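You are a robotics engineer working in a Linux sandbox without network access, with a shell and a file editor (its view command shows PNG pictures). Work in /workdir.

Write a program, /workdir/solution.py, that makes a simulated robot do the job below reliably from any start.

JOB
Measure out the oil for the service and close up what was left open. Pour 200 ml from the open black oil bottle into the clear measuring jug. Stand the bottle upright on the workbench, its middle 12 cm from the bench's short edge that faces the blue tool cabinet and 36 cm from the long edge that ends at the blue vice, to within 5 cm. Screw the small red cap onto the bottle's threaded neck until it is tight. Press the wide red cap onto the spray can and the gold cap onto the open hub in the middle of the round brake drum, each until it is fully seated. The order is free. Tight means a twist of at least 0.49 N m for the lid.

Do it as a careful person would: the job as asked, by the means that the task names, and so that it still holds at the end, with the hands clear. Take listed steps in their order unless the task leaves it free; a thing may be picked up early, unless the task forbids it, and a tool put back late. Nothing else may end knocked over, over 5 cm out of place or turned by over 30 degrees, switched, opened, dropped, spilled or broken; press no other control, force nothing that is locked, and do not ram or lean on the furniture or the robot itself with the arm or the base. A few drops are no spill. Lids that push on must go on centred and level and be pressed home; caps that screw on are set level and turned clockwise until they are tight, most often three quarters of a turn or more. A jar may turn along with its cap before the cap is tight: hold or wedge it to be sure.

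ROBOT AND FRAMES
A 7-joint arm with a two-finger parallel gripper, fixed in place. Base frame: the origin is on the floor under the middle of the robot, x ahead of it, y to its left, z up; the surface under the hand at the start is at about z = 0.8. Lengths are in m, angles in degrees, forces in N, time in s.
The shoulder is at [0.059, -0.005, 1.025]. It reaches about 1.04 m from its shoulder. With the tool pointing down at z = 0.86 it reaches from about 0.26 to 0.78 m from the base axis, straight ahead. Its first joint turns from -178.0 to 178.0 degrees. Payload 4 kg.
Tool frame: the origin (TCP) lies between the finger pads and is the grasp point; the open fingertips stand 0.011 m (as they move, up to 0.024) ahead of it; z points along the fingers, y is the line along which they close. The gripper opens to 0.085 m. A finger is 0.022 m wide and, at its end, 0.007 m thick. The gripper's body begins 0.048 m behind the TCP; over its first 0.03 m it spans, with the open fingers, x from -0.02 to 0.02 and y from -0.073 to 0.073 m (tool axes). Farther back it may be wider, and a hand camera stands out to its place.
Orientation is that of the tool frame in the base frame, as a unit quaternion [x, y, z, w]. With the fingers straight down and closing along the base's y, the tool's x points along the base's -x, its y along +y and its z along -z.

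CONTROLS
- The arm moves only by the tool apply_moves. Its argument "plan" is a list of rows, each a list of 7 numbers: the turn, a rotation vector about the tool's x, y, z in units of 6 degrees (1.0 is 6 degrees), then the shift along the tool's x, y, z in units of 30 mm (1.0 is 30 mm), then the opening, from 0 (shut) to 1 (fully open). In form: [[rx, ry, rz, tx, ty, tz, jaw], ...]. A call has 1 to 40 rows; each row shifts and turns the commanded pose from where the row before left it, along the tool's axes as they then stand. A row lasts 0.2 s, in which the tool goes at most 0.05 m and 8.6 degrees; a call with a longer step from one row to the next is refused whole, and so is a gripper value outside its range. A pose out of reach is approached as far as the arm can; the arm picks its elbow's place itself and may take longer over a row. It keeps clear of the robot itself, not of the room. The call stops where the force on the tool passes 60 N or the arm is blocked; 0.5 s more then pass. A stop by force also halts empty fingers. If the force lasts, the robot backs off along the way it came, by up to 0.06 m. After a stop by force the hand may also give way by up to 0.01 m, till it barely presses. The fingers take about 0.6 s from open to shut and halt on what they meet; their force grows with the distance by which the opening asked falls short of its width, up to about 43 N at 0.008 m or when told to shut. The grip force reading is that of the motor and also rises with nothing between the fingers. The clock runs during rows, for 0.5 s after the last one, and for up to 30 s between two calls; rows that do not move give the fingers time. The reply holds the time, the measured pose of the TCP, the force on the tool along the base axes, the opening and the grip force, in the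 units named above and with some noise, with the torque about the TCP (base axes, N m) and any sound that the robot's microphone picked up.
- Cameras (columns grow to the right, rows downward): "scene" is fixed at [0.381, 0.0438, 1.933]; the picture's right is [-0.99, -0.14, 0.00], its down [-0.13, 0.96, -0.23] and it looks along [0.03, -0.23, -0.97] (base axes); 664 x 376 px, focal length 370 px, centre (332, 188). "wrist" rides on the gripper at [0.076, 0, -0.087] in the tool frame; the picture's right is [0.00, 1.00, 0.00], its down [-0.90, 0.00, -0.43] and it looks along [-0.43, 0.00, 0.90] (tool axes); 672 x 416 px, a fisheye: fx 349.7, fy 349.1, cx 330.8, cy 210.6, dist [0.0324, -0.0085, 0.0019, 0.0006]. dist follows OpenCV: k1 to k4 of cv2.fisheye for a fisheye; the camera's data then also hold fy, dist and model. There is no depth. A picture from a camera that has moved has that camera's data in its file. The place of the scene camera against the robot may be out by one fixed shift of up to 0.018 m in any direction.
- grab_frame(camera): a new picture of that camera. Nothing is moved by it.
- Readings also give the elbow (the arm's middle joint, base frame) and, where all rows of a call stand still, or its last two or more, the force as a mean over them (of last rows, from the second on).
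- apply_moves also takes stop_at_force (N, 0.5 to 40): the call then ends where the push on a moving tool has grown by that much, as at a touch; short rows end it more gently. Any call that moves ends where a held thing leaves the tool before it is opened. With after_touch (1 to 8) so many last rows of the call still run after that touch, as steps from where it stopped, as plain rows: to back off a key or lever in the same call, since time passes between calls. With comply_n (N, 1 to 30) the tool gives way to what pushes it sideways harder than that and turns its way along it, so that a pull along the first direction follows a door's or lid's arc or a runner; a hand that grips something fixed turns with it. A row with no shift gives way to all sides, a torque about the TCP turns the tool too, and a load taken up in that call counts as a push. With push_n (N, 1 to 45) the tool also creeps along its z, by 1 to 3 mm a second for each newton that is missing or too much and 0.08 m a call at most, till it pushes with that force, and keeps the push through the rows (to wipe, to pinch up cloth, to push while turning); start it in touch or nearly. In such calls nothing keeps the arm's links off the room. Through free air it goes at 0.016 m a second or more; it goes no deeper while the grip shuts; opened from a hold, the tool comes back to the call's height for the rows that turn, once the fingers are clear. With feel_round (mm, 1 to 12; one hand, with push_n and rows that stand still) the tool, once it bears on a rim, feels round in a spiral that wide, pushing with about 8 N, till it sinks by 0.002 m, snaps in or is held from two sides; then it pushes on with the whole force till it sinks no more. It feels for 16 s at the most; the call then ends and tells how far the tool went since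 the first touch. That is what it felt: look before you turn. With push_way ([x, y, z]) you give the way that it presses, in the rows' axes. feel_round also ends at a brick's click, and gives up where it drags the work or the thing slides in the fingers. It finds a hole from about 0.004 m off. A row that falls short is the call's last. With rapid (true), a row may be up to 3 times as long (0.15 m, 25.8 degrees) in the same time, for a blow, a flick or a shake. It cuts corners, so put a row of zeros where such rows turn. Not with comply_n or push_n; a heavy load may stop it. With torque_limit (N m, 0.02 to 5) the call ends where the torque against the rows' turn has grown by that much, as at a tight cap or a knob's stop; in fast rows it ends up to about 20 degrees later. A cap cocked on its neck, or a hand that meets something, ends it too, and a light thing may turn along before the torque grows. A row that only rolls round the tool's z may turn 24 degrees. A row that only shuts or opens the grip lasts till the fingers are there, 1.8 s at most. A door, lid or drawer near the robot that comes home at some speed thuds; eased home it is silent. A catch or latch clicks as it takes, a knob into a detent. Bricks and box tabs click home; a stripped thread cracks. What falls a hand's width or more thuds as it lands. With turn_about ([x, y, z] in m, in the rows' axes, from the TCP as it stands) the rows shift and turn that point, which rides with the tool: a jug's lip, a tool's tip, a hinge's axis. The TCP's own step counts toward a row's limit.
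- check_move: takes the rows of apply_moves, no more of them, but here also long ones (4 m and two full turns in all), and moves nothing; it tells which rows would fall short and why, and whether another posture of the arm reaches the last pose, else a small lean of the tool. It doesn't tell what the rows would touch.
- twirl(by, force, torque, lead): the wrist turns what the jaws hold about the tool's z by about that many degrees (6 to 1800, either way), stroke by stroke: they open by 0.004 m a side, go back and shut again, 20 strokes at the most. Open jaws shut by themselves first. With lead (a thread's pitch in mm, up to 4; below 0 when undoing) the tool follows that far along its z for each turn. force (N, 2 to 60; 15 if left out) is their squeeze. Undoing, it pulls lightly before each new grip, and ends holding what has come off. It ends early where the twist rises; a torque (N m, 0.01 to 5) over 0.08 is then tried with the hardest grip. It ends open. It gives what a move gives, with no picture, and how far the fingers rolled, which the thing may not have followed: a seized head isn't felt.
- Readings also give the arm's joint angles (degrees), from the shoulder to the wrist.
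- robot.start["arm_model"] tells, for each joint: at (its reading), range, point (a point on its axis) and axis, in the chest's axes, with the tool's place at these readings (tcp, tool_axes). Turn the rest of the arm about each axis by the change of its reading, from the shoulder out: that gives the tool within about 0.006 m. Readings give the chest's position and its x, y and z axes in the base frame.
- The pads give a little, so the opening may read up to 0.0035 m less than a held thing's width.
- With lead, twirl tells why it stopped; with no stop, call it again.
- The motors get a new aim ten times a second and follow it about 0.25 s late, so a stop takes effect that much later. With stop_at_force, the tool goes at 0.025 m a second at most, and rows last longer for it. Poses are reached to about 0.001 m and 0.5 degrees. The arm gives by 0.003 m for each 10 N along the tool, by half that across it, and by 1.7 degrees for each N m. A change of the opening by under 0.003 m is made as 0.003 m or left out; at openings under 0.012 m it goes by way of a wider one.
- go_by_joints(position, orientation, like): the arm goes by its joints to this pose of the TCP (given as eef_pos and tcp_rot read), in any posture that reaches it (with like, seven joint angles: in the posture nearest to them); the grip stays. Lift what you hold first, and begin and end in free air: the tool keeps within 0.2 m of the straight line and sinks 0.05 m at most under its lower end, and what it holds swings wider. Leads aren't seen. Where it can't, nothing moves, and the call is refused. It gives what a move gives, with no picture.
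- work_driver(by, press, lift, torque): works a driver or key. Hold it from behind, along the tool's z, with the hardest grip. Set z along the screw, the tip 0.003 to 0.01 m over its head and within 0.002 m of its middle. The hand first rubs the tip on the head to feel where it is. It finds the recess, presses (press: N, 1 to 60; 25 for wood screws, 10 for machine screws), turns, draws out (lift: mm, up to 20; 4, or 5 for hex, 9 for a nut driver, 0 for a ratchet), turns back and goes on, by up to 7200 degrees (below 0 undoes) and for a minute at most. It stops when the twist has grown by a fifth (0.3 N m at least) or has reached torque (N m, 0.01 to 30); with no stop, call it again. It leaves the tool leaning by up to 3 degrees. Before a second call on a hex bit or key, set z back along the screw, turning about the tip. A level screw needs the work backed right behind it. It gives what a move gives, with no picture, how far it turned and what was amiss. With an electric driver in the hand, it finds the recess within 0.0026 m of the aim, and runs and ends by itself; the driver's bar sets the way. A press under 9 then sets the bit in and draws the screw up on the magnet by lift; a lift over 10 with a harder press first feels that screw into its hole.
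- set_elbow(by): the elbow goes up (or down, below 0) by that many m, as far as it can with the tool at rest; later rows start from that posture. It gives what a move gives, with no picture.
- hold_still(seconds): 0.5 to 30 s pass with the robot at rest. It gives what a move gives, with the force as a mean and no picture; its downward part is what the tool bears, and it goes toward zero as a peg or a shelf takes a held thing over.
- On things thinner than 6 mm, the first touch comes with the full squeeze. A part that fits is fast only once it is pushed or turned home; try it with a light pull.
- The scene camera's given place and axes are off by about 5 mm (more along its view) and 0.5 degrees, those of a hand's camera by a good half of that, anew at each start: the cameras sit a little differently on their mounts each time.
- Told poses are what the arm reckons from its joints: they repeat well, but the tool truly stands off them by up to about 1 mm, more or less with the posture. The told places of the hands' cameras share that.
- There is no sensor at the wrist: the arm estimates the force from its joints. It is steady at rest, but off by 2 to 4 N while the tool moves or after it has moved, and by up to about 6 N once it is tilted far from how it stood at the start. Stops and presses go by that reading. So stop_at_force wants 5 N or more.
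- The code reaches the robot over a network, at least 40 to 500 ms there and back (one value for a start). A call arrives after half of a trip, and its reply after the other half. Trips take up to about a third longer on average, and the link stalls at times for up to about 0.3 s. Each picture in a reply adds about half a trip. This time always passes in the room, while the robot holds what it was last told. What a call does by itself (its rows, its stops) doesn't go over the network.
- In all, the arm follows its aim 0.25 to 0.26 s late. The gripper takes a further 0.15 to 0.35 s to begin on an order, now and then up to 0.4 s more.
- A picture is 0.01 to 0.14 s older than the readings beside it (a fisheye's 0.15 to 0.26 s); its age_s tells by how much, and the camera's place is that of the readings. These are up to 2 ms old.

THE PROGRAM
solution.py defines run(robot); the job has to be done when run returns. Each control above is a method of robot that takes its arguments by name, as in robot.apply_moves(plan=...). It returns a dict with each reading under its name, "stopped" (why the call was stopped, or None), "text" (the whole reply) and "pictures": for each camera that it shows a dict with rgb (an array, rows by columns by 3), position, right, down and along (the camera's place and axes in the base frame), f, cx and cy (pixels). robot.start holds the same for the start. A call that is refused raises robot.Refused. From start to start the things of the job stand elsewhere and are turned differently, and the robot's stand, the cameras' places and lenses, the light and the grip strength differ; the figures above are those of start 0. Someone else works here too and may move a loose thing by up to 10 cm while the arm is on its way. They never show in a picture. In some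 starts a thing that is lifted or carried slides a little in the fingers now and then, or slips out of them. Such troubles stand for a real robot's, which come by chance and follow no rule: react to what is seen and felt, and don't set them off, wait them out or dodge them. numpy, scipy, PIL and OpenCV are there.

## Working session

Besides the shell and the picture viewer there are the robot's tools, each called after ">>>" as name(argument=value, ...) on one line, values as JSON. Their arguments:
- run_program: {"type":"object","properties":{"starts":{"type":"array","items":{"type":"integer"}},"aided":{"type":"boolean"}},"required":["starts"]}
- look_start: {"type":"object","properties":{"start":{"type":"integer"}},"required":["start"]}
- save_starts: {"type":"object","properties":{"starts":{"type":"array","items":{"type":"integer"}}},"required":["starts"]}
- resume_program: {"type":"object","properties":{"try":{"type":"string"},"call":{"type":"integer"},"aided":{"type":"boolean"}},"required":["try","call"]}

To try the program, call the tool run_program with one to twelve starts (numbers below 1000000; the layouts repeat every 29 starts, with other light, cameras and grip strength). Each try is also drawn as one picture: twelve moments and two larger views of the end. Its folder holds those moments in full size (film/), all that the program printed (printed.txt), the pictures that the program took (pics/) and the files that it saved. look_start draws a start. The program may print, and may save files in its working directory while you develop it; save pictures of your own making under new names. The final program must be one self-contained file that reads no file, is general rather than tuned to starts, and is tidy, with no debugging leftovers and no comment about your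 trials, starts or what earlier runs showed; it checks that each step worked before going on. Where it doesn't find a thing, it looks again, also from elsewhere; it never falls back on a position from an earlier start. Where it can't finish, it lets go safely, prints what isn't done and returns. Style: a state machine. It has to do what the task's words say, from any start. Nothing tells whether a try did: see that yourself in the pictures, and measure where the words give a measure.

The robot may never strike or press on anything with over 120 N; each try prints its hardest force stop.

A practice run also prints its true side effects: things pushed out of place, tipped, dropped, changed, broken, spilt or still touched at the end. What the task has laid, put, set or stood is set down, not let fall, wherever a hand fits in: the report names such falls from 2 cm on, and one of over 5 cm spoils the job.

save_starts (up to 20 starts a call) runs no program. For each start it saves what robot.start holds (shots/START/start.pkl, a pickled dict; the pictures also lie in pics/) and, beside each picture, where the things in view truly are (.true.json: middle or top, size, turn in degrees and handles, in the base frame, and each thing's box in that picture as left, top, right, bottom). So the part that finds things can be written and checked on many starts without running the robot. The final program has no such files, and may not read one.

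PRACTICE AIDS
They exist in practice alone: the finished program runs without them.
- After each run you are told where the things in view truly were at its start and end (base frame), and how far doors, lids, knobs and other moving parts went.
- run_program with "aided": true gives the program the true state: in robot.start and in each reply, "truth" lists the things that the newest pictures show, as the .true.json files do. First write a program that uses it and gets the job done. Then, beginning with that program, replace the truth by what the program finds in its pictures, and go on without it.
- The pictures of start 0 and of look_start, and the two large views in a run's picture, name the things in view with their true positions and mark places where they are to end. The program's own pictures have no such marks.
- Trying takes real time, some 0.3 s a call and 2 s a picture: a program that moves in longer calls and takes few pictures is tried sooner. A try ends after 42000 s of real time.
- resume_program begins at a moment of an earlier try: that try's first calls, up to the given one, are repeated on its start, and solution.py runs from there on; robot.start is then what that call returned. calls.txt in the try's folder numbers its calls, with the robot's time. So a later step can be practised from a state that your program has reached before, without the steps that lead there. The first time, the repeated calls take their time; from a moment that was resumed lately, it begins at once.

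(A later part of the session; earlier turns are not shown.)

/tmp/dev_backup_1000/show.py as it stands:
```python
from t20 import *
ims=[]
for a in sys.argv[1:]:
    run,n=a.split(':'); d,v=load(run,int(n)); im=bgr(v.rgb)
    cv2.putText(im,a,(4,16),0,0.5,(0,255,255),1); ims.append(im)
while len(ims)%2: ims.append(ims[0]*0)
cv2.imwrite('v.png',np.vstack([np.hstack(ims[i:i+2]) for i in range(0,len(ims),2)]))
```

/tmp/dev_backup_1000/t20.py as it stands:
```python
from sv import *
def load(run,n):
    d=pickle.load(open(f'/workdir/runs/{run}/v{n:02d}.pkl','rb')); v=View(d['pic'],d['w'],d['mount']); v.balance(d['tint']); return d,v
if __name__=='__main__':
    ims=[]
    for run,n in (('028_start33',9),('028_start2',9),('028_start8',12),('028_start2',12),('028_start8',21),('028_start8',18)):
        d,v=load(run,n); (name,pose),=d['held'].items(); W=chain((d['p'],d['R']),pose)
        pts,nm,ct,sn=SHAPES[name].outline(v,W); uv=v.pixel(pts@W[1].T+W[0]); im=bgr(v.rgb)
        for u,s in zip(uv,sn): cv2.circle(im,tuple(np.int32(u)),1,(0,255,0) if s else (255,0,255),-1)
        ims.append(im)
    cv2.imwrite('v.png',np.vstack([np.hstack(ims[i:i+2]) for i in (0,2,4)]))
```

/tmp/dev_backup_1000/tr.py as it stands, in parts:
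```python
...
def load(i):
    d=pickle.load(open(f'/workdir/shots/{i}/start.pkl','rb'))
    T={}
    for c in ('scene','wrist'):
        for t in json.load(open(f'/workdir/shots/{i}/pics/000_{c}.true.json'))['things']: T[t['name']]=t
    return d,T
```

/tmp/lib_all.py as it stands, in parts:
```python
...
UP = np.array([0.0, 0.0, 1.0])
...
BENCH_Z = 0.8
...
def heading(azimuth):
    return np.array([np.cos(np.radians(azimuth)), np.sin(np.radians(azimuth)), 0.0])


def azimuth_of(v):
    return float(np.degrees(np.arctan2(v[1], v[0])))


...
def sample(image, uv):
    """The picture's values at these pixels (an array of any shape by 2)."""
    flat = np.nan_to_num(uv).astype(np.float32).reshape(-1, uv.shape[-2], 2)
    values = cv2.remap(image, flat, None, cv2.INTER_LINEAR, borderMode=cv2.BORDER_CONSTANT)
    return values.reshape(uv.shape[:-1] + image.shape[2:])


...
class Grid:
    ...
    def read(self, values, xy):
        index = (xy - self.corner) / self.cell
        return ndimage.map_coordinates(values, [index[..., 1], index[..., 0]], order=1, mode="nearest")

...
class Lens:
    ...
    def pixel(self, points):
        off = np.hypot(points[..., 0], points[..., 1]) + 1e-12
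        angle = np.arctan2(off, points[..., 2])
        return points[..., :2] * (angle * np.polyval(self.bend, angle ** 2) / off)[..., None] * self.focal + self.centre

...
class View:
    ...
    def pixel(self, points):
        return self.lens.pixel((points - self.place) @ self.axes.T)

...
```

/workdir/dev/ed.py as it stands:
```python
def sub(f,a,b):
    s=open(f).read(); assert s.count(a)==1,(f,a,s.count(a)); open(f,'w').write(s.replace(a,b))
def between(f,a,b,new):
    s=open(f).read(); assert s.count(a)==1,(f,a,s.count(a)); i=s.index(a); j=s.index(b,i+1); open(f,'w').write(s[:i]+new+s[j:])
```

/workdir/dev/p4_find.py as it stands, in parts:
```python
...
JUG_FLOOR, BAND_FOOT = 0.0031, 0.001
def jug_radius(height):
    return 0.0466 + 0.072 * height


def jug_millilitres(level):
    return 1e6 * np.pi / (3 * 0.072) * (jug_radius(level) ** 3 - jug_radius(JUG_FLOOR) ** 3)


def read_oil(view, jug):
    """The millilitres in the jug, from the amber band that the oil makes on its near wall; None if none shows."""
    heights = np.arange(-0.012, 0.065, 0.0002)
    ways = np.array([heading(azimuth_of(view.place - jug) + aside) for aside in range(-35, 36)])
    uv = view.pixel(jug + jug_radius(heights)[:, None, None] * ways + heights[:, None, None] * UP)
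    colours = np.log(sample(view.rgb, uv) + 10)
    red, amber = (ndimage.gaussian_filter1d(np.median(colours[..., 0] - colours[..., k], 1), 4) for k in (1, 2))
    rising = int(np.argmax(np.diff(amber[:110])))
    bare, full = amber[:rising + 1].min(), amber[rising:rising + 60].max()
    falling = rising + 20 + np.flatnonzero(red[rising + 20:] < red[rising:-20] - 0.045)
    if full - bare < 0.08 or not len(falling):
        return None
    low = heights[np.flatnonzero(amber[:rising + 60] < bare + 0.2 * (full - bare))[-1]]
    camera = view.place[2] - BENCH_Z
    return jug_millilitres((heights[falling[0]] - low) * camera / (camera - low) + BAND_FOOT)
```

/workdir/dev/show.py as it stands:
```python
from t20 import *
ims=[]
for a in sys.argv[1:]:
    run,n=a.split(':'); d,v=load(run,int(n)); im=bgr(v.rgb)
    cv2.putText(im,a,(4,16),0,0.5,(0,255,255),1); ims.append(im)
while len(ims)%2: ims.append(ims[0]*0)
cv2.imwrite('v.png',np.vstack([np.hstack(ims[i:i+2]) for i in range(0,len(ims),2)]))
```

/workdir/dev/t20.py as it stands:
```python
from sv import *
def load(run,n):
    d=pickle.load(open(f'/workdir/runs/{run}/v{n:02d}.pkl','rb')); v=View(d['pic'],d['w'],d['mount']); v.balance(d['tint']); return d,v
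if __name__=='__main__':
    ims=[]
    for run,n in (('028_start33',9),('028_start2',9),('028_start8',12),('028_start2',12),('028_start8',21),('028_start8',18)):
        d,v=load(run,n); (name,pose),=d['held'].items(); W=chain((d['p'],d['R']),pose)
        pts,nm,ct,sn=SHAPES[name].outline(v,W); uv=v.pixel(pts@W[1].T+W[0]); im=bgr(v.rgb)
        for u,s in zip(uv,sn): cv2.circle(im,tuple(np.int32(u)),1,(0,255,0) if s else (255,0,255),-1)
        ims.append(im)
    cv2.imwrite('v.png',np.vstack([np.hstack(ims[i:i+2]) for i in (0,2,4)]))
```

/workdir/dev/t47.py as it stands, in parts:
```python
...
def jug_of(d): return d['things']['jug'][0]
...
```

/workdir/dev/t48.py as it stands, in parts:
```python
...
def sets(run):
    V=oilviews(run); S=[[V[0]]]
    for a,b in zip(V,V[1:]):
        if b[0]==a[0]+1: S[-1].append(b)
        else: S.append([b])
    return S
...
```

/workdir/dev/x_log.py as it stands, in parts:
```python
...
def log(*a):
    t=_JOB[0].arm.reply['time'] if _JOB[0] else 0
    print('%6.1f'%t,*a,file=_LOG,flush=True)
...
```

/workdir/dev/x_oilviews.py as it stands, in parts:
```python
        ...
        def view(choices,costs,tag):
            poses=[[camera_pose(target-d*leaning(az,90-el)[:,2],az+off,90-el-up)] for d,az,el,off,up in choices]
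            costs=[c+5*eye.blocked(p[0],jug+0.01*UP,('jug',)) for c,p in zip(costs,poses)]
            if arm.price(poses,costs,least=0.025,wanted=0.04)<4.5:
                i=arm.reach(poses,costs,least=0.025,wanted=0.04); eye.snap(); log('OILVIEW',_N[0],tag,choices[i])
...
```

View /workdir/dev/v.png

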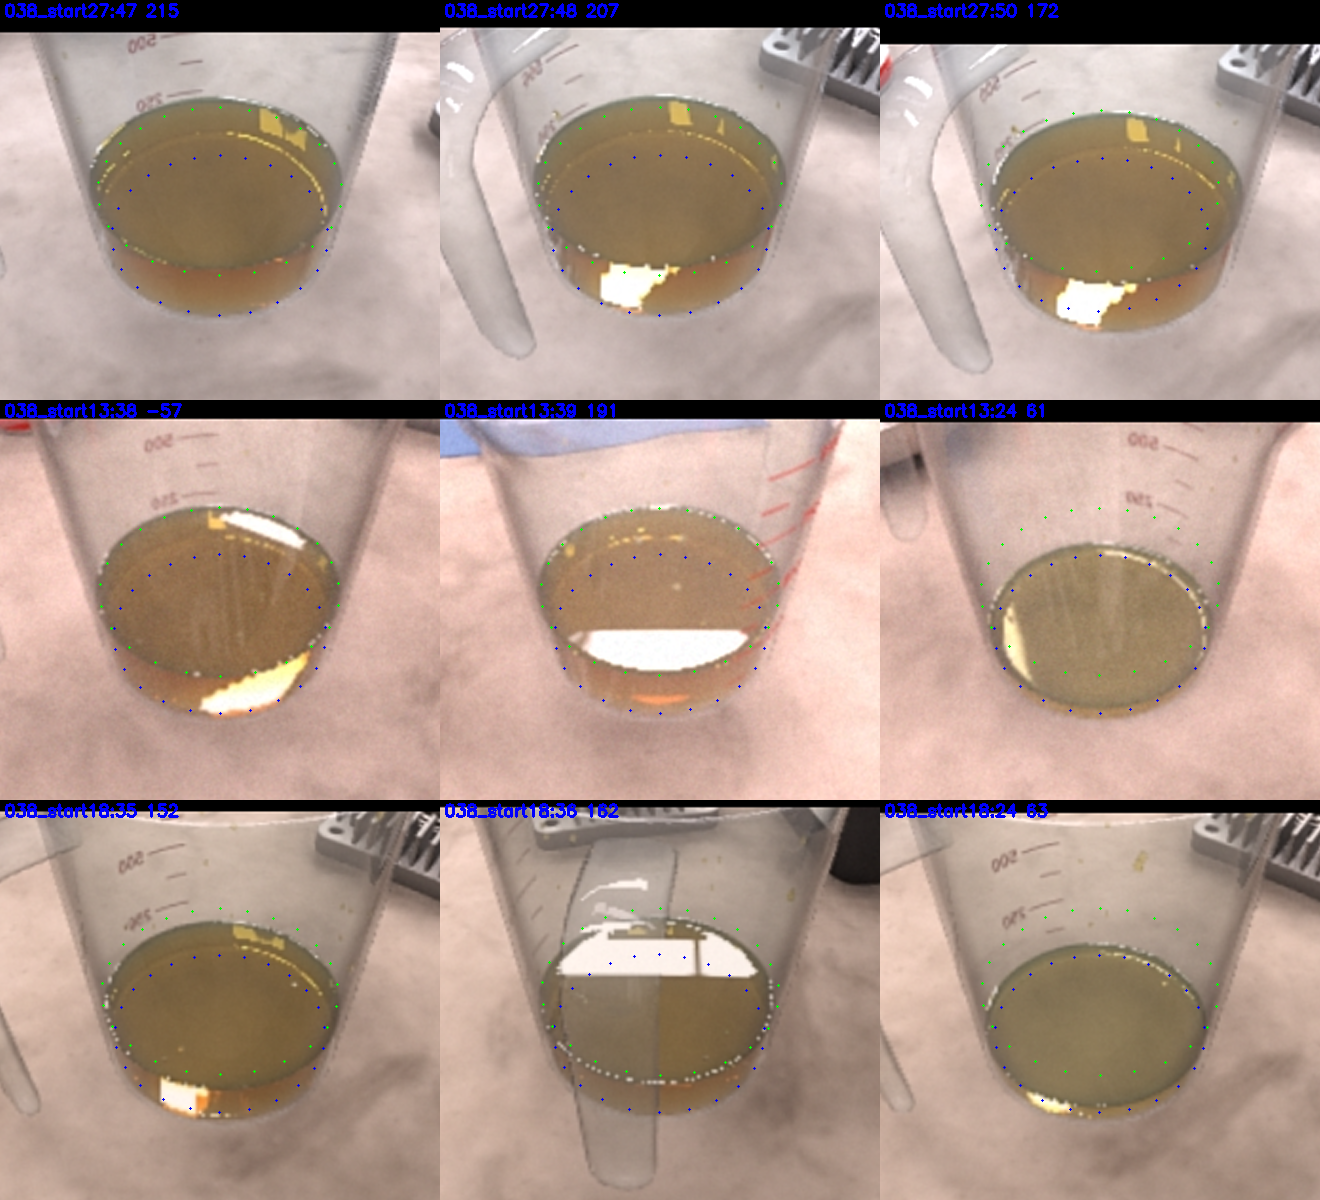

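```bash
cd /workdir/dev; python3 show.py 039_start21:8 039_start21:9 039_start21:10 038_start1:20; python3 - <<'E'
import pickle,numpy as np
for n in (8,9,10):
    d=pickle.load(open(f'/workdir/runs/039_start21/v{n:02d}.pkl','rb')); print(n,d['p'],d['R'].round(2).tolist(),d['truth'].get('bottle'))
E
```

```text
8 [0.4854 0.022  1.0798] [[0.34, -0.69, 0.64], [-0.32, -0.72, -0.61], [0.88, 0.0, -0.47]] {'name': 'motor oil bottle', 'centre': [0.516, -0.007, 0.911], 'size': [0.117, 0.058, 0.223], 'yaw': 135.0, 'tilt': 0, 'foot_top_z': [0.8, 1.023]}
9 [ 0.4631 -0.0167  1.0457] [[0.2, -0.91, 0.37], [-0.43, -0.42, -0.8], [0.88, -0.0, -0.47]] {'name': 'motor oil bottle', 'centre': [0.444, 0.02, 0.959], 'size': [0.117, 0.058, 0.223], 'yaw': 121.0, 'tilt': 9, 'foot_top_z': [0.839, 1.078]}
10 [ 0.4631 -0.0164  1.0454] [[0.2, -0.9, 0.38], [-0.43, -0.43, -0.8], [0.88, -0.0, -0.47]] {'name': 'motor oil bottle', 'centre': [0.444, 0.021, 0.959], 'size': [0.117, 0.058, 0.223], 'yaw': 122.0, 'tilt': 9, 'foot_top_z': [0.839, 1.078]}
```

View /workdir/dev/v.png

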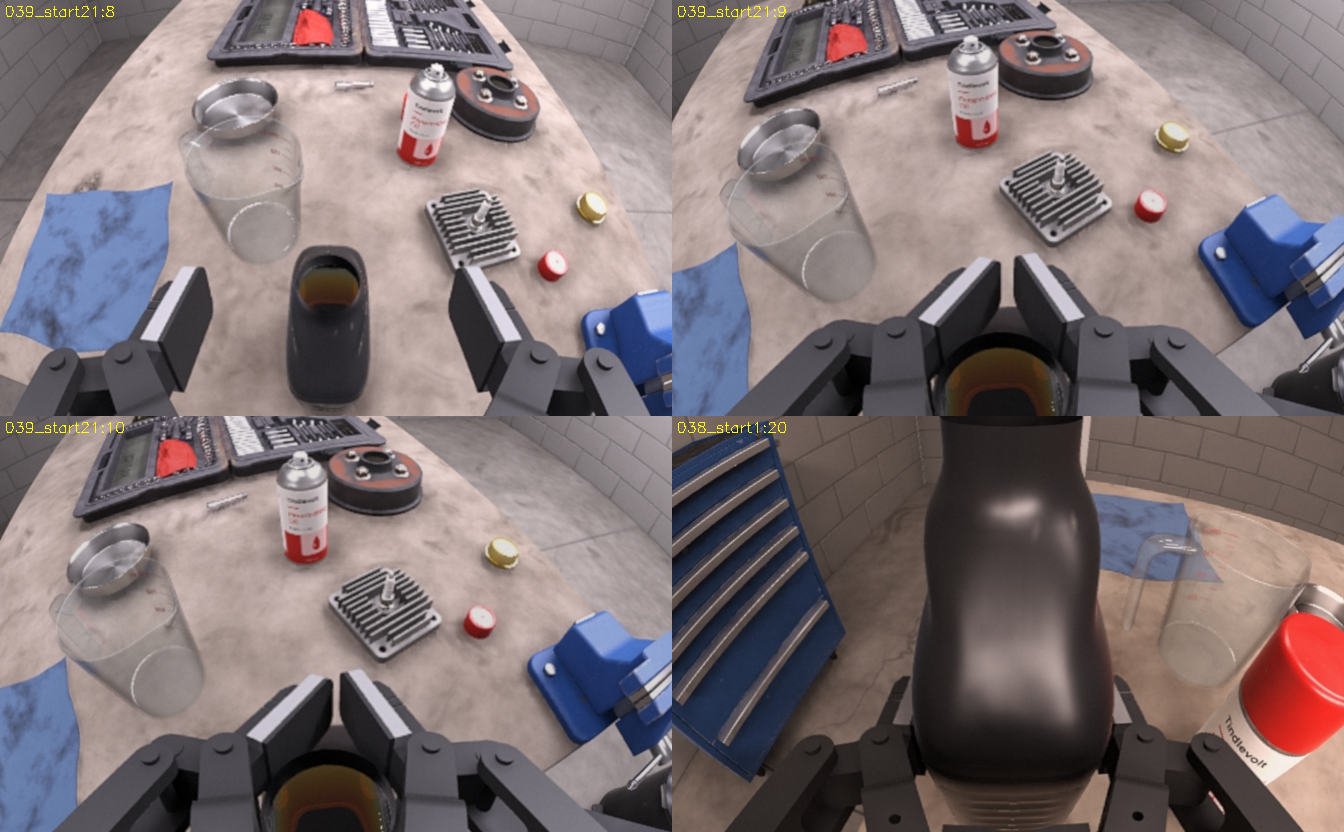

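```bash
cd /workdir/runs; for f in 0[23]*/log.txt; do grep -n -B2 -E "left the tool|don't hold|left the fingers|has slid" $f | sed "s#^#${f%%/*} #" | cut -c1-210; done | head -120
```

```text
027_start21 31- 135.0      holds [0.06]  ->  w 0.0615 0.1 z 0.8832
027_start21 32- 135.0 #65 set_cap wide cap
027_start21 33: 135.0    #66 go_by_joints {} [0.6998, -0.4039, 0.8831] F [-0.8, 0.7, -2.8] w 0.0553 stopped: the held thing left the tool; the commanded pose is now the measured one
027_start21 34: 136.4 TROUBLE the arm was stopped on its way: the held thing left the tool; the commanded pose is now the measured one
028_start2 32- 123.8   v12 spot can moved 0.2 q [0.45 0.16 0.45 0.14 0.06] err [-0.1  0.4]
028_start2 33- 126.4       roll 0.0 az -6.5 T [-0.3, 0.05, 0.21] F [-0.8, 1.5, 1.4] [0.7898, -0.0904, 1.0063]
028_start2 34: 130.4 TROUBLE the fingers don't hold the wide cap
028_start33 31- 115.9   v12 spot can moved 0.4 q [0.58 0.58 0.19 0.15 0.05] err [ 1.4 -0.8]
028_start33 32- 117.6       roll 0.0 az 23.1 T [-0.08, 0.13, 0.09] F [0.3, 1.1, 1.0] [0.7178, 0.306, 1.003]
028_start33 33: 121.1 TROUBLE the fingers don't hold the wide cap
028_start6 28- 104.5       roll 0.0 az 14.1 T [-0.03, -0.01, 0.13] F [-1.4, -0.3, -0.3] [0.6372, 0.1594, 1.0224]
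028_start6 29- 106.1       roll 0.0 az 14.1 T [-0.06, -0.05, 0.1] F [-1.1, 0.0, -0.7] [0.6366, 0.1597, 0.9987]
028_start6 30: 109.6 TROUBLE the fingers don't hold the wide cap
029_start15 20-  76.5   v13 spot can moved 0.7 q [0.58 0.58 0.13 0.13 0.12] tilt 0 err [-0.7 -0.3] true tilt 0
029_start15 21-  84.5      take ['can'] -> 7 w 0.066 21.6 z 0.9459 lean 25
029_start15 22:  84.5    #55 apply_moves {} [0.284, -0.7055, 0.951] F [0.6, -0.3, 1.0] w 0.0598 stopped in row 7: the held thing left the tool; the commanded pose is now the measured one
029_start15 23:  87.5 TROUBLE a move fell short: stopped in row 7: the held thing left the tool; the commanded pose is now the measured one
029_start15 24:  87.5 TROUBLE a move fell short: stopped in row 7: the held thing left the tool; the commanded pose is now the measured one
029_start23 22- 130.2   v16 spot wide cap moved 0.4 q [1.27 1.27 0.14 0.04 0.15] tilt 0 err [-0.5 -0.5] true tilt 0
029_start23 23- 135.4   v17 spot wide cap moved 0.6 q [1.4  1.4  0.06 0.11 0.13] tilt 0 err [-0.3 -1.1] true tilt 0
029_start23 24: 142.2    #76 apply_moves {} [0.8319, 0.2587, 0.8841] F [0.8, -0.3, -1.2] w 0.0564 stopped in row 4: the held thing left the tool; the commanded pose is now the measured one
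029_start23 25: 144.1 TROUBLE a move fell short: stopped in row 4: the held thing left the tool; the commanded pose is now the measured one
029_start9 5-  37.4   v07 spot gold cap moved 0.2 q [0.81 0.81 0.23 0.19 0.18] tilt 0 err [-2.3  1.3] true tilt 0
029_start9 6-  42.3   v08 spot gold cap moved 1.5 q [0.95 0.95 0.1  0.12 0.17] tilt 0 err [-2.1 -0.3] true tilt 0
029_start9 7:  49.9 TROUBLE the fingers don't hold the gold cap
034_start119 11-  83.3   v10 spot gold cap moved 0.5 q [0.93 0.93 0.17 0.13 0.1 ] tilt 0 err [-0.1  0.2] true tilt 0
034_start119 12-  91.3      take ['gold cap', 0.0] -> 56 w 0.0493 37.3 z 0.8794 lean 25
034_start119 13:  98.5    #51 apply_moves {} [0.3184, -0.4449, 0.8763] F [-1.1, 1.7, 0.1] w 0.0232 stopped in row 4: the held thing left the tool; the commanded pose is now the measured one
034_start119 14: 100.0 FAILED gold cap a move fell short: stopped in row 4: the held thing left the tool; the commanded pose is now the measured one
034_start5 14-  84.6    REFUSED go_by_joints it found no way there; nothing moved
034_start5 15-  84.6    REFUSED go_by_joints it found no way there; nothing moved
034_start5 16:  87.0    #51 go_by_joints {} [0.5096, -0.1166, 0.9274] F [-1.4, -6.0, -2.5] w 0.0 stopped: the held thing left the tool; the commanded pose is now the measured one
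034_start5 17:  94.6 FAILED gold cap the arm was stopped on its way: the held thing left the tool; the commanded pose is now the measured one
035_start21 120- 511.8 #244 wedge small cap (real 1996)
035_start21 121- 520.3   v42 spot bottle moved 2.5 q [0.73 0.73 0.73 0.74 0.29] tilt 0 err [ 1.7 -0.8] true tilt 0
035_start21 122: 533.8    #252 apply_moves {} [0.416, -0.1615, 1.0515] F [0.0, 0.9, -2.8] w 0.0107 stopped in row 5: the held thing left the tool; the commanded pose is now the measured one
035_start21 123: 535.4 TROUBLE a move fell short: stopped in row 5: the held thing left the tool; the commanded pose is now the measured one
035_start8 9-  43.2   v07 spot gold cap moved 1.4 q [1.02 1.02 0.21 0.22 0.17] tilt 0 err [-0.1 -0.2] true tilt 0
035_start8 10-  49.0   v08 spot gold cap moved 0.8 q [0.99 0.99 0.16 0.11 0.11] tilt 0 err [ 0.6 -0.7] true tilt 0
035_start8 11:  55.0    #34 apply_moves {} [0.5313, 0.1883, 0.8856] F [1.7, 1.5, -2.0] w 0.034 stopped in row 4: the held thing left the tool; the commanded pose is now the measured one
035_start8 12:  56.5 TROUBLE a move fell short: stopped in row 4: the held thing left the tool; the commanded pose is now the measured one
035_start8 --
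035_start8 211- 772.3      take ['gold cap'] -> 42 w 0.0496 38.4 z 0.8861 lean 15
035_start8 212- 772.3 #463 set_cap gold cap (real 2917)
035_start8 213: 772.3    #464 go_by_joints {} [0.5891, 0.1855, 0.909] F [0.8, -0.6, -0.7] w 0.0308 stopped: the held thing left the tool; the commanded pose is now the measured one
035_start8 214: 774.5 TROUBLE the arm was stopped on its way: the held thing left the tool; the commanded pose is now the measured one
035_start8 --
035_start8 225- 816.9 #494 fetch_cap gold cap (real 2979)
035_start8 226- 822.9   v90 spot gold cap moved 3.9 q [1.28 1.28 0.13 0.06 0.08] tilt 180 [0.6497 0.1825 0.83  ]
035_start8 227: 829.0 TROUBLE the fingers don't hold the gold cap
036_start23 5-  43.1   v07 spot gold cap moved 0.9 q [1.02 1.02 0.16 0.2  0.15] tilt 0 err [-1.1 -0.3] true tilt 0
036_start23 6-  49.3   v08 spot gold cap moved 0.4 q [1.19 1.19 0.17 0.11 0.09] tilt 0 err [-0.8 -0.6] true tilt 0
036_start23 7:  55.8    #28 apply_moves {} [0.6301, -0.0109, 0.8851] F [0.0, 1.3, -0.6] w 0.0363 stopped in row 4: the held thing left the tool; the commanded pose is now the measured one
036_start23 8:  57.2 TROUBLE a move fell short: stopped in row 4: the held thing left the tool; the commanded pose is now the measured one
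036_start5 19-  96.0      take ['wide cap'] -> 13 w 0.0604 14.5 z 0.882 lean 1
036_start5 20-  96.0 #52 set_cap wide cap (real 120)
036_start5 21:  96.0    #53 go_by_joints {} [0.7096, 0.2064, 0.9266] F [-1.8, -0.2, -6.7] w 0.0559 stopped: the held thing left the tool; the commanded pose is now the measured one
036_start5 22:  97.9 TROUBLE the arm was stopped on its way: the held thing left the tool; the commanded pose is now the measured one
036_start8 23-  91.0      take ['wide cap'] -> 109 w 0.0603 16.4 z 0.8822 lean 45
036_start8 24-  91.0 #57 set_cap wide cap (real 120)
036_start8 25:  91.0    #58 go_by_joints {} [0.6644, 0.4881, 0.9653] F [-0.5, 0.4, -0.7] w 0.0564 heard: thud|stopped: the held thing left the tool; the commanded pose is now the measured one
036_start8 26:  93.2 TROUBLE the arm was stopped on its way: the held thing left the tool; the commanded pose is now the measured one
038_start27 7-  60.8      take ['gold cap'] -> 56 w 0.0497 37.1 z 0.887 lean 25
038_start27 8-  60.8 #29 set_cap gold cap (real 70)
038_start27 9:  60.8    #30 go_by_joints {} [0.5071, -0.5048, 0.9332] F [-1.9, -0.3, 1.4] w 0.0008 stopped: the held thing left the tool; the commanded pose is now the measured one
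038_start27 10:  62.9 TROUBLE the arm was stopped on its way: the held thing left the tool; the commanded pose is now the measured one
039_start21 5-  46.9   v07 spot bottle moved 1.0 q [1.15 1.15 1.15 0.39 0.14] tilt 0 err [ 0.9 -1.1] true tilt 0
039_start21 6-  61.5   v08 spot bottle moved 0.6 q [1.37 1.36 1.37 0.17 1.37] tilt 0 err [ 1.2 -0.5] true tilt 0
039_start21 7:  76.5 TROUBLE the fingers don't hold the bottle
039_start21 8-  76.5 #33 recover oil (real 93)
039_start21 9:  77.9    #35 apply_moves {} [0.4971, 0.0099, 0.9982] F [-2.5, -1.1, -2.9] w 0.0365 stopped in row 2: the held thing left the tool; the commanded pose is now the measured one
```

```bash
cd /workdir/dev; cat ed.py t47.py t48.py | cut -c1-220; grep -h "OIL\|METERED\|holds" ../runs/038_*/log.txt ../runs/038_*/printed.txt | cut -c1-80 | paste -sd' ' | cut -c1-3000
```

```text
def sub(f,a,b):
    s=open(f).read(); assert s.count(a)==1,(f,a,s.count(a)); open(f,'w').write(s.replace(a,b))
def between(f,a,b,new):
    s=open(f).read(); assert s.count(a)==1,(f,a,s.count(a)); i=s.index(a); j=s.index(b,i+1); open(f,'w').write(s[:i]+new+s[j:])
from t20 import *
import re
def oilviews(run):
    return [(int(n),None if x=='None' else float(x)) for n,x in re.findall(r'v(\d+) OIL (\S+)',open(f'/workdir/runs/{run}/log.txt').read())]
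def jug_of(d): return d['things']['jug'][0]
def crop(run,n,k=1.9,size=(440,400)):
    d,v=load(run,n); T=jug_of(d); c=v.pixel(T+0.02*UP)
    A=np.array([[k,0,size[0]/2-k*c[0]],[0,k,size[1]/2-k*c[1]]]); im=cv2.warpAffine(bgr(v.rgb),A,size,flags=cv2.INTER_CUBIC)
    for h,col in ((0.0031,(255,0,0)),(0.03095,(0,255,0))):
        for u in v.pixel(T+ring(jug_radius(h),h,24)): cv2.circle(im,tuple(np.int32(A@[*u,1]).tolist()),1,col,-1)
    r=read_oil(v,T); cv2.putText(im,'%s:%d %s'%(run,n,r and round(r)),(4,16),0,0.55,(255,0,0),2); return im
if __name__=='__main__':
    ims=[crop(a.split(':')[0].replace('_','_start'),int(a.split(':')[1])) for a in sys.argv[1:]]
    while len(ims)%3: ims.append(ims[0]*0)
    cv2.imwrite('v.png',np.vstack([np.hstack(ims[i:i+3]) for i in range(0,len(ims),3)]))
from t47 import *
def sets(run):
    V=oilviews(run); S=[[V[0]]]
    for a,b in zip(V,V[1:]):
        if b[0]==a[0]+1: S[-1].append(b)
        else: S.append([b])
    return S
def ellipse(views,T,h0):
    def score(x):
        c=T+[x[0],x[1],0]; pts=c+ring(jug_radius(x[2])+x[3],x[2],120); tot=0
        for v in views:
            uv=v.pixel(pts); d=unit(np.roll(uv,-1,0)-np.roll(uv,1,0)); n=d@[[0,-1],[1,0]]
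            w=np.stack([n[:,0]**2-n[:,1]**2,2*n.prod(1)],1); tot+=(sample(v.edges,uv[None])[0]*w).sum(1).mean()
        return tot/len(views)
    rng=np.random.default_rng(0); best=np.array([0,0,h0,0]); X=best+rng.uniform(-1,1,(1500,4))*[.004,.004,.005,.0008]
    for _ in range(8):
        X[0]=best; s=np.array([score(x) for x in X]); el=X[np.argsort(-s)[:12]]; best=el[0]; X=best+rng.normal(0,.4,(150,12))@(el-el.mean(0))
    return best,s.max()
def level_of(ml): return optimize.brentq(lambda h:jug_millilitres(h)-ml,0,0.1)
if __name__=='__main__':
  for s in map(int,sys.argv[1:]):
    run='038_start%d'%s; met=re.findall(r'METERED (\S+)',open(f'/workdir/runs/{run}/log.txt').read())
    for S,m in zip(sets(run),met):
        L=[load(run,n) for n,_ in S]; T=jug_of(L[0][0]); r=np.median([x for _,x in S if x and x>0])
        b,q=ellipse([v for _,v in L],T,level_of(r))
        print(s,'metered',m,'band %.0f (h %.1f)'%(r,level_of(r)*1e3),'ellipse h %.1f = %.0f ml'%(b[2]*1e3,jug_millilitres(b[2])),'dxy',(b[:2]*1e3).round(1),'dr %.2f q %.2f'%(b[3]*1e3,q),flush=True)
 220.7   METERED 54.9 sd 9.5 left 569 brisk 14.4 scale 0.97  264.1   v24 OIL 60.99278507231786  271.5   v25 OIL -68.86124750991388  290.3   v26 OIL -43.42624512634597  304.5   v27 OIL -51.53616030162934  311.0   v28 OIL 66.43254595702614  327.5   v29 OIL -33.282475059287364  414.7   METERED 192.1 sd 10.8 left 451 brisk 15.7 scale 1.01  455.9   v37 OIL 190.7773950501405  463.4   v38 OIL -62.17608808795873  482.3   v39 OIL 190.2633781414306  495.9   v40 OIL 190.05186366657162  565.9   METERED 199.5 sd 8.0 left 438 brisk 15.1 scale 1.00  606.5   v48 OIL 205.3916755738673  613.9   v49 OIL -49.44325067567273  630.9   v50 OIL 213.59470269875212  645.5   v51 OIL 206.88198569251466  270.6   METERED 54.1 sd 8.0 left 597 brisk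 12.0 scale 0.98  319.5   v24 OIL 62.53034021230786  325.9   v25 OIL -31.357433381947686  333.1   v26 OIL 61.46694676091691  339.0   v27 OIL 59.281359430375545  415.9   METERED 193.5 sd 8.9 left 499 brisk 14.0 scale 1.16  445.3   v35 OIL 152.1889306538703  451.6   v36 OIL 160.63792860240096  458.7   v37 OIL 150.75452042728307  464.7   v38 OIL 150.04903180056115  586.0   METERED 200.2 sd 9.4 left 440 brisk 18.2 scale 1.06  615.2   v50 OIL 196.79668895156175  621.5   v51 OIL 205.61042912918734  628.6   v52 OIL 195.00279834675686  634.6   v53 OIL 197.42184285476696  250.7   METERED 58.7 sd 8.1 left 658 brisk 14.0 scale 1.07  289.0   v27 OIL 61.50538688651726  297.1   v28 OIL 64.5844660207789  302.0   v29 OIL 64.58778813196643  371.6   METERED 197.0 sd 10.0 left 535 brisk 15.1 scale 1.13  403.4   v37 OIL 181.12859870089702  409.4   v38 OIL 178.88913577121087  417.2   v39 OIL 181.32032090549308  482.7   METERED 205.1 sd 9.1 left 500 brisk 15.5 scale 1.01  513.9   v47 OIL 214.9560918648678  519.7   v48 OIL 200.2586514578425  527.5   v49 OIL 213.6585398453868  535.5   v50 OIL 199.85061383556302  543.3   v51 OIL 214.5188875708794  314.4   METERED 52.1 sd 6.1 left 704 brisk 15.4 scale 0.99  358.2   v29 OIL 68.55673697912677  374.0   v30 OIL 64.55626957335892  393.2   v31 OIL 72.16559129645954  492.7   METERED 194.1 sd 7.7 left 579 brisk 8.3 scale 1.05  535.8   v39 OIL 189.1060965470091  551.3   v40 OIL 192.31808042385026  573.4   v41 OIL 188.37567734159313  658.5   METERED 201.0 sd 8.0 left 551 brisk 14.6 scale 0.99  701.4   v49 OIL 202.41302906853414  719.2   v50 OIL 208.03041258642583  740.5   v51 OIL 200.94369994622576  228.8   METERED 190.7 sd 7.2 left 566 brisk 13.0 scale 1.13  264.2   v25 OIL 163.7102729713561  271.0   v26 OIL 169.4937278560527  274.9   v27 OIL 168.52204477009428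  341.0   METERED 198.1 sd 8.4 left 525 brisk 14.2 scale 0.98  378.6   v35 OIL 206.17554004422198  385.3   v36 OIL 210.57790670416884  389.2   v37 OIL 209.90489257164762 The jug holds 55 ml, as metered. The jug holds 190 ml, as seen. The jug holds 209 ml, as seen. The jug holds 61 ml, as seen. The jug holds 151 ml, as seen. The jug holds 196 ml, as seen. The jug holds 64 ml, as seen. The jug holds 180 ml, as seen. The jug holds 214 ml, as seen. The jug holds 68 m
```

```bash
cd /workdir/dev; git status 2>/dev/null | head -3; cp p[0-9]_*.py bak/; python3 - <<'E'
from ed import *
between('p4_find.py','def read_oil(view, jug):','    rising = int','''def read_oil(view, jug):
    """The millilitres in the jug, from the amber band that the oil makes on its near wall; None if none shows."""
    heights = np.arange(-0.012, 0.065, 0.0002)
    ways = np.array([heading(azimuth_of(view.place - jug) + aside) for aside in range(-45, 46)])
    rgb = sample(view.rgb, view.pixel(jug + jug_radius(heights)[:, None, None] * ways + heights[:, None, None] * UP))
    glare = ndimage.maximum_filter1d((rgb[40:240, :, 0] > 248).mean(0), 5)
    colours = np.log(rgb[:, glare <= np.percentile(glare, 30) + 0.02] + 10)
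    red, amber = (ndimage.gaussian_filter1d(np.median(colours[..., 0] - colours[..., k], 1), 4) for k in (1, 2))
''')
sub('p4_find.py','''    camera = view.place[2] - BENCH_Z
    return jug_millilitres((heights[falling[0]] - low) * camera / (camera - low) + BAND_FOOT)
''','''    camera = view.place[2] - BENCH_Z
    level = (heights[falling[0]] - low) * camera / (camera - low) + BAND_FOOT
    return jug_millilitres(level) if abs(low) < 0.008 and level > JUG_FLOOR else None
''')
E
cat > t49.py <<'E'
from t48 import *
import glob
for run in sorted(glob.glob('/workdir/runs/03[678]_*')+glob.glob('/workdir/runs/04*')):
    run=run.split('/')[-1]
    if len(sys.argv)>1 and not any(run.startswith(a) for a in sys.argv[1:]): continue
    try: SS=sets(run)
    except Exception: continue
    for S in SS:
        L=[load(run,n) for n,_ in S]; T=jug_of(L[0][0])
        print(run,S[0][0],'was',[x and round(x) for _,x in S],'now',[(lambda r:r and round(r))(read_oil(v,T)) for d,v in L])
E
python3 t49.py 038
```

```text
038_start13 24 was [61, -69, -43, -52, 66, -33] now [64, None, None, 53, 68, None]
038_start13 37 was [191, -62, 190, 190] now [190, 194, 195, 192]
038_start13 48 was [205, -49, 214, 207] now [206, 215, 215, 213]
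038_start18 24 was [63, -31, 61, 59] now [64, 62, 63, 59]
038_start18 35 was [152, 161, 151, 150] now [152, 161, 152, 150]
038_start18 50 was [197, 206, 195, 197] now [193, 204, 196, 196]
038_start27 27 was [62, 65, 65] now [64, 66, 65]
038_start27 37 was [181, 179, 181] now [180, 181, 186]
038_start27 47 was [215, 200, 214, 200, 215] now [210, 203, 213, 209, 214]
038_start7 29 was [69, 65, 72] now [70, 65, 72]
038_start7 39 was [189, 192, 188] now [190, 194, 190]
038_start7 49 was [202, 208, 201] now [205, 208, 205]
038_start9 25 was [164, 169, 169] now [168, 167, 169]
038_start9 35 was [206, 211, 210] now [207, 209, 211]
```

```bash
cd /workdir/runs; for s in 18 9; do echo == $s; grep -E "weigh|METERED| pour |refit bottle" 038_start$s/log.txt | sed -e 's/real.*//' -e 's/  */ /g' | cut -c1-110 | awk '/ pour /{n++} (n==2 && '$s'==18) || (n==1 && '$s'==9)'; done; cat ../dev/x_cal.py
```

```text
== 18
 391.1 #192 pour oil (
 397.4 weigh tilt 81.74 F -7.890 n 1 poured 66.6 ahead 68.7 left 591 sd 20 true tilt 82 
 398.9 weigh tilt 81.74 F -7.910 n 2 poured 65.2 ahead 66.3 left 583 sd 17 true tilt 82 
 400.5 weigh tilt 81.74 F -7.880 n 3 poured 65.9 ahead 66.8 left 582 sd 16 true tilt 82 
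 402.1 weigh tilt 81.74 F -7.850 n 4 poured 69.0 ahead 69.9 left 586 sd 13 true tilt 82 
 404.7 weigh tilt 84.30 F -8.780 n 1 poured 90.5 ahead 108.1 left 564 sd 13 true tilt 85 
 406.3 weigh tilt 84.30 F -8.570 n 2 poured 121.2 ahead 136.0 left 540 sd 12 true tilt 85 
 407.9 weigh tilt 84.30 F -8.430 n 3 poured 141.7 ahead 152.4 left 524 sd 10 true tilt 85 
 409.5 weigh tilt 84.30 F -8.290 n 4 poured 159.6 ahead 167.8 left 514 sd 9 true tilt 85 
 411.1 weigh tilt 84.30 F -8.200 n 5 poured 171.3 ahead 177.9 left 510 sd 8 true tilt 85 
 412.8 weigh tilt 84.30 F -8.150 n 6 poured 179.3 ahead 184.6 left 506 sd 8 true tilt 85 
 414.4 weigh tilt 84.30 F -8.100 n 7 poured 185.3 ahead 189.7 left 503 sd 7 true tilt 85 
 415.9 weigh tilt 84.30 F -8.050 n 8 poured 190.3 ahead 194.1 left 501 sd 6 true tilt 85 
 415.9 METERED 193.5 sd 8.9 left 499 brisk 14.0 scale 1.16
 424.0 v33 refit bottle [-0.3 0.6 0.3] 0.3 w 0.0547 err [-0.6 1.4 2. ] tilt 0 model 0.5
 505.1 v41 refit bottle [-49.6 0.6 19.3] 0.1 w 0.0504 err [-2. 0.3 2.5] tilt 1 model 0.6
 516.3 v42 refit bottle [-6.8 0.3 1.6] 2.2 w 0.0481 err [-0.4 1.9 2.9] tilt 3 model 2.2
 557.2 v45 refit bottle [-1.3 0.8 0.8] 0.2 w 0.0552 err [ 0.4 -0.1 1.5] tilt 0 model 0.2
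 562.2 v46 refit bottle [ 0. -0.4 0.6] 0.3 w 0.0552 err [ 0.1 -0.1 1.9] tilt 0 model 0.2
 567.8 v47 refit bottle [ 0.7 0.1 -0.4] 0.2 w 0.0552 err [0.9 0.1 0.6] tilt 55 model 54.9
== 9
 176.4 #105 pour oil (
 181.0 weigh tilt 70.93 F -3.120 n 1 poured 1.4 ahead 2.1 left 543 sd 226 true tilt 71 
 182.3 weigh tilt 70.93 F -3.120 n 2 poured 0.6 ahead 0.8 left 523 sd 216 true tilt 71 
 183.7 weigh tilt 70.93 F -3.130 n 3 poured 0.2 ahead 0.2 left 510 sd 209 true tilt 71 
 185.0 weigh tilt 70.93 F -3.140 n 4 poured 0.1 ahead 0.1 left 504 sd 205 true tilt 71 
 187.4 weigh tilt 78.57 F -4.510 n 1 poured 2.8 ahead 5.8 left 501 sd 201 true tilt 78 
 188.7 weigh tilt 78.57 F -4.480 n 2 poured 1.3 ahead 1.9 left 470 sd 184 true tilt 78 
 190.1 weigh tilt 78.57 F -4.460 n 3 poured 1.6 ahead 2.0 left 477 sd 184 true tilt 78 
 191.4 weigh tilt 78.57 F -4.440 n 4 poured 3.3 ahead 4.0 left 518 sd 191 true tilt 78 
 193.5 weigh tilt 80.75 F -3.950 n 1 poured 8.6 ahead 14.2 left 512 sd 185 true tilt 81 
 194.8 weigh tilt 80.75 F -3.820 n 2 poured 39.8 ahead 52.3 left 689 sd 25 true tilt 81 
 196.2 weigh tilt 80.75 F -3.710 n 3 poured 55.0 ahead 65.1 left 677 sd 14 true tilt 81 
 197.5 weigh tilt 80.75 F -3.630 n 4 poured 65.6 ahead 73.8 left 668 sd 13 true tilt 81 
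 198.8 weigh tilt 80.75 F -3.540 n 5 poured 76.6 ahead 83.5 left 662 sd 12 true tilt 81 
 200.1 weigh tilt 80.81 F -3.480 n 6 poured 85.4 ahead 91.8 left 658 sd 12 true tilt 81 
 201.5 weigh tilt 80.81 F -3.440 n 7 poured 91.7 ahead 97.1 left 654 sd 11 true tilt 81 
 202.8 weigh tilt 80.81 F -3.390 n 8 poured 97.1 ahead 101.8 left 651 sd 10 true tilt 81 
 204.1 weigh tilt 80.81 F -3.360 n 9 poured 101.2 ahead 105.3 left 648 sd 9 true tilt 81 
 205.4 weigh tilt 80.81 F -3.350 n 10 poured 103.9 ahead 107.3 left 643 sd 8 true tilt 81 
 207.6 weigh tilt 82.31 F -2.850 n 1 poured 119.3 ahead 134.4 left 629 sd 8 true tilt 82 
 208.9 weigh tilt 82.31 F -2.750 n 2 poured 131.7 ahead 143.5 left 618 sd 9 true tilt 82 
 210.2 weigh tilt 82.31 F -2.660 n 3 poured 141.7 ahead 151.2 left 609 sd 9 true tilt 82 
 211.6 weigh tilt 82.31 F -2.590 n 4 poured 150.3 ahead 157.9 left 602 sd 9 true tilt 82 
 212.9 weigh tilt 82.31 F -2.540 n 5 poured 156.7 ahead 163.0 left 596 sd 9 true tilt 82 
 214.2 weigh tilt 82.31 F -2.490 n 6 poured 162.2 ahead 167.4 left 591 sd 8 true tilt 82 
 215.5 weigh tilt 82.31 F -2.440 n 7 poured 166.7 ahead 171.2 left 587 sd 8 true tilt 82 
 216.8 weigh tilt 82.31 F -2.420 n 8 poured 170.7 ahead 174.5 left 583 sd 7 true tilt 82 
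 218.2 weigh tilt 82.31 F -2.380 n 9 poured 174.2 ahead 177.5 left 581 sd 7 true tilt 82 
 219.5 weigh tilt 82.31 F -2.350 n 10 poured 177.0 ahead 179.9 left 579 sd 6 true tilt 82 
 220.8 weigh tilt 82.31 F -2.320 n 11 poured 179.4 ahead 182.0 left 577 sd 6 true tilt 82 
 222.2 weigh tilt 82.31 F -2.310 n 12 poured 181.8 ahead 184.1 left 575 sd 5 true tilt 82 
 223.5 weigh tilt 82.31 F -2.300 n 13 poured 183.8 ahead 185.8 left 573 sd 4 true tilt 82 
 224.8 weigh tilt 82.31 F -2.280 n 14 poured 185.5 ahead 187.3 left 571 sd 4 true tilt 82 
 226.1 weigh tilt 82.31 F -2.270 n 15 poured 187.0 ahead 188.6 left 570 sd 3 true tilt 82 
 227.5 weigh tilt 82.31 F -2.260 n 16 poured 188.5 ahead 189.9 left 568 sd 3 true tilt 82 
 228.8 weigh tilt 82.31 F -2.250 n 17 poured 189.7 ahead 190.9 left 567 sd 3 true tilt 82 
 228.8 METERED 190.7 sd 7.2 left 566 brisk 13.0 scale 1.13
 238.7 v23 refit bottle [-0.2 0. -0.2] 0.6 w 0.0555 err [0.1 1.1 0.7] tilt 1 model 0.3
 310.9 v30 refit bottle [-0.5 1. -0.3] 0.3 w 0.0555 err [0.4 1.2 0.8] tilt 0 model 0.4
 315.1 v31 refit bottle [ 0.2 -0.1 0.1] 0.1 w 0.0555 err [0.7 1.1 0.8] tilt 0 model 0.2
 319.6 v32 refit bottle [0.2 0.1 0.3] 0.2 w 0.0555 err [0.8 0.6 0.7] tilt 55 model 54.8
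def _pour(self,_f=Job.pour):
    global OIL_WANTED
    if self.oil==0 and int(os.getcwd().split('start')[-1]) in (7,13,18,27): OIL_WANTED=55
    try: return _f(self)
    finally: OIL_WANTED=200
_pour.__name__='pour'; Job.pour=_pour
```

```bash
cd /workdir/dev; cat > t50.py <<'E'
from t48 import *
import glob,os
def pours(run):
    """(weigh records, true before, true after, metered)"""
    txt=open(f'/workdir/runs/{run}/log.txt').read().split('\n'); P=[]
    for l in txt:
        m=re.match(r'\s*(\S+) #\d+ pour',l)
        if m: P.append({'t0':float(m[1]),'w':[],'oil':[]})
        m=re.match(r'\s*(\S+)\s+weigh tilt (\S+) F (\S+) n (\d+)',l)
        if m: P[-1]['w'].append(tuple(map(float,m.groups())))
        m=re.match(r'\s*(\S+)\s+METERED (\S+)',l)
        if m: P[-1]['met']=float(m[2])
        m=re.search(r'v(\d+) OIL',l)
        if m and P: P[-1]['oil'].append(int(m[1]))
    before=0
    for p in P:
        L=[load(run,n) for n in p['oil']]
        r=[read_oil(v,jug_of(L[0][0])) for d,v in L]; r=[x for x in r if x]
        p['before'],p['after']=before,(np.median(r) if r else None); before=p['after']; p['run']=run
    return P
if __name__=='__main__':
    f='/tmp/pours.pkl'; A=pickle.load(open(f,'rb')) if os.path.exists(f) else {}
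    for run in sorted(glob.glob('/workdir/runs/038_*')+glob.glob('/workdir/runs/0[4-9]*')):
        run=run.split('/')[-1]
        if run not in A and os.path.exists(f'/workdir/runs/{run}/log.txt'): A[run]=pours(run)
    pickle.dump(A,open(f,'wb'))
    for run,P in A.items():
        for p in P:
            if not p['w'] or p['after'] is None or p['before'] is None: continue
            W=np.array(p['w']); idx=np.flatnonzero(W[:,3]==1); rests=np.split(W,idx[1:])
            dF=[r[-1,2]-r[0,2] for r in rests]; first=[(r[min(2,len(r)-1),2]-r[0,2])/max(1e-9,r[min(2,len(r)-1),0]-r[0,0]) for r in rests]
            print(run[4:],'true %.0f'%(p['after']-p['before']),'met %.0f'%(p['met']-p['before']),'weighed %.0f'%(sum(dF)/0.00853),'dt %.2f'%np.median(np.diff(W[:,0])),'rests',[(len(r),round(d/0.00853),round(f/0.00853,1)) for r,d,f in zip(rests,dF,first)])
E
python3 t50.py | sed 's/np.float64//g'
```

```text
start13 true 64 met 55 weighed 42 dt 1.40 rests [(4, 1, (0.0)), (4, 4, (0.8)), (4, 1, (-0.9)), (4, 8, (1.3)), (6, 19, (3.3)), (2, 9, (6.7))]
start13 true 129 met 128 weighed 88 dt 1.40 rests [(4, 14, (3.9)), (7, 47, (8.4)), (5, 22, (5.4)), (2, 5, (3.3))]
start13 true 21 met 7 weighed 7 dt 1.40 rests [(4, 2, (-0.4)), (4, 5, (1.3))]
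start18 true 62 met 54 weighed 63 dt 1.60 rests [(4, 9, (1.1)), (4, 6, (0.8)), (4, 4, (1.1)), (4, 6, (1.1)), (4, 6, (1.1)), (7, 33, (4.0))]
start18 true 90 met 131 weighed 90 dt 1.60 rests [(4, 5, (0.4)), (8, 86, (12.8))]
start18 true 44 met 48 weighed 30 dt 1.60 rests [(4, 2, (0.4)), (4, 28, (6.2))]
start27 true 65 met 59 weighed 38 dt 1.60 rests [(4, 0, (0.0)), (4, -4, (-0.8)), (4, 11, (3.7)), (5, 30, (5.3))]
start27 true 117 met 132 weighed 87 dt 1.50 rests [(4, 7, (1.9)), (7, 59, (9.4)), (3, 21, (7.0))]
start27 true 29 met 24 weighed 15 dt 1.50 rests [(4, 0, (-0.4)), (4, 2, (0.0)), (3, 13, (4.2))]
start7 true 70 met 52 weighed 36 dt 1.60 rests [(4, 4, (-0.4)), (4, -1, (-1.9)), (6, 34, (6.1))]
start7 true 120 met 124 weighed 104 dt 1.50 rests [(4, 8, (1.1)), (9, 55, (7.2)), (13, 41, (3.9))]
start7 true 15 met 11 weighed 11 dt 1.50 rests [(4, 5, (1.2)), (4, 1, (0.4)), (4, -2, (0.4)), (4, 7, (0.4))]
start9 true 168 met 191 weighed 147 dt 1.30 rests [(4, -2, (-0.4)), (4, 8, (2.2)), (10, 70, (10.4)), (17, 70, (8.6))]
start9 true 42 met 30 weighed 22 dt 1.30 rests [(4, 4, (1.3)), (6, 12, (3.0)), (2, 7, (5.4))]
```

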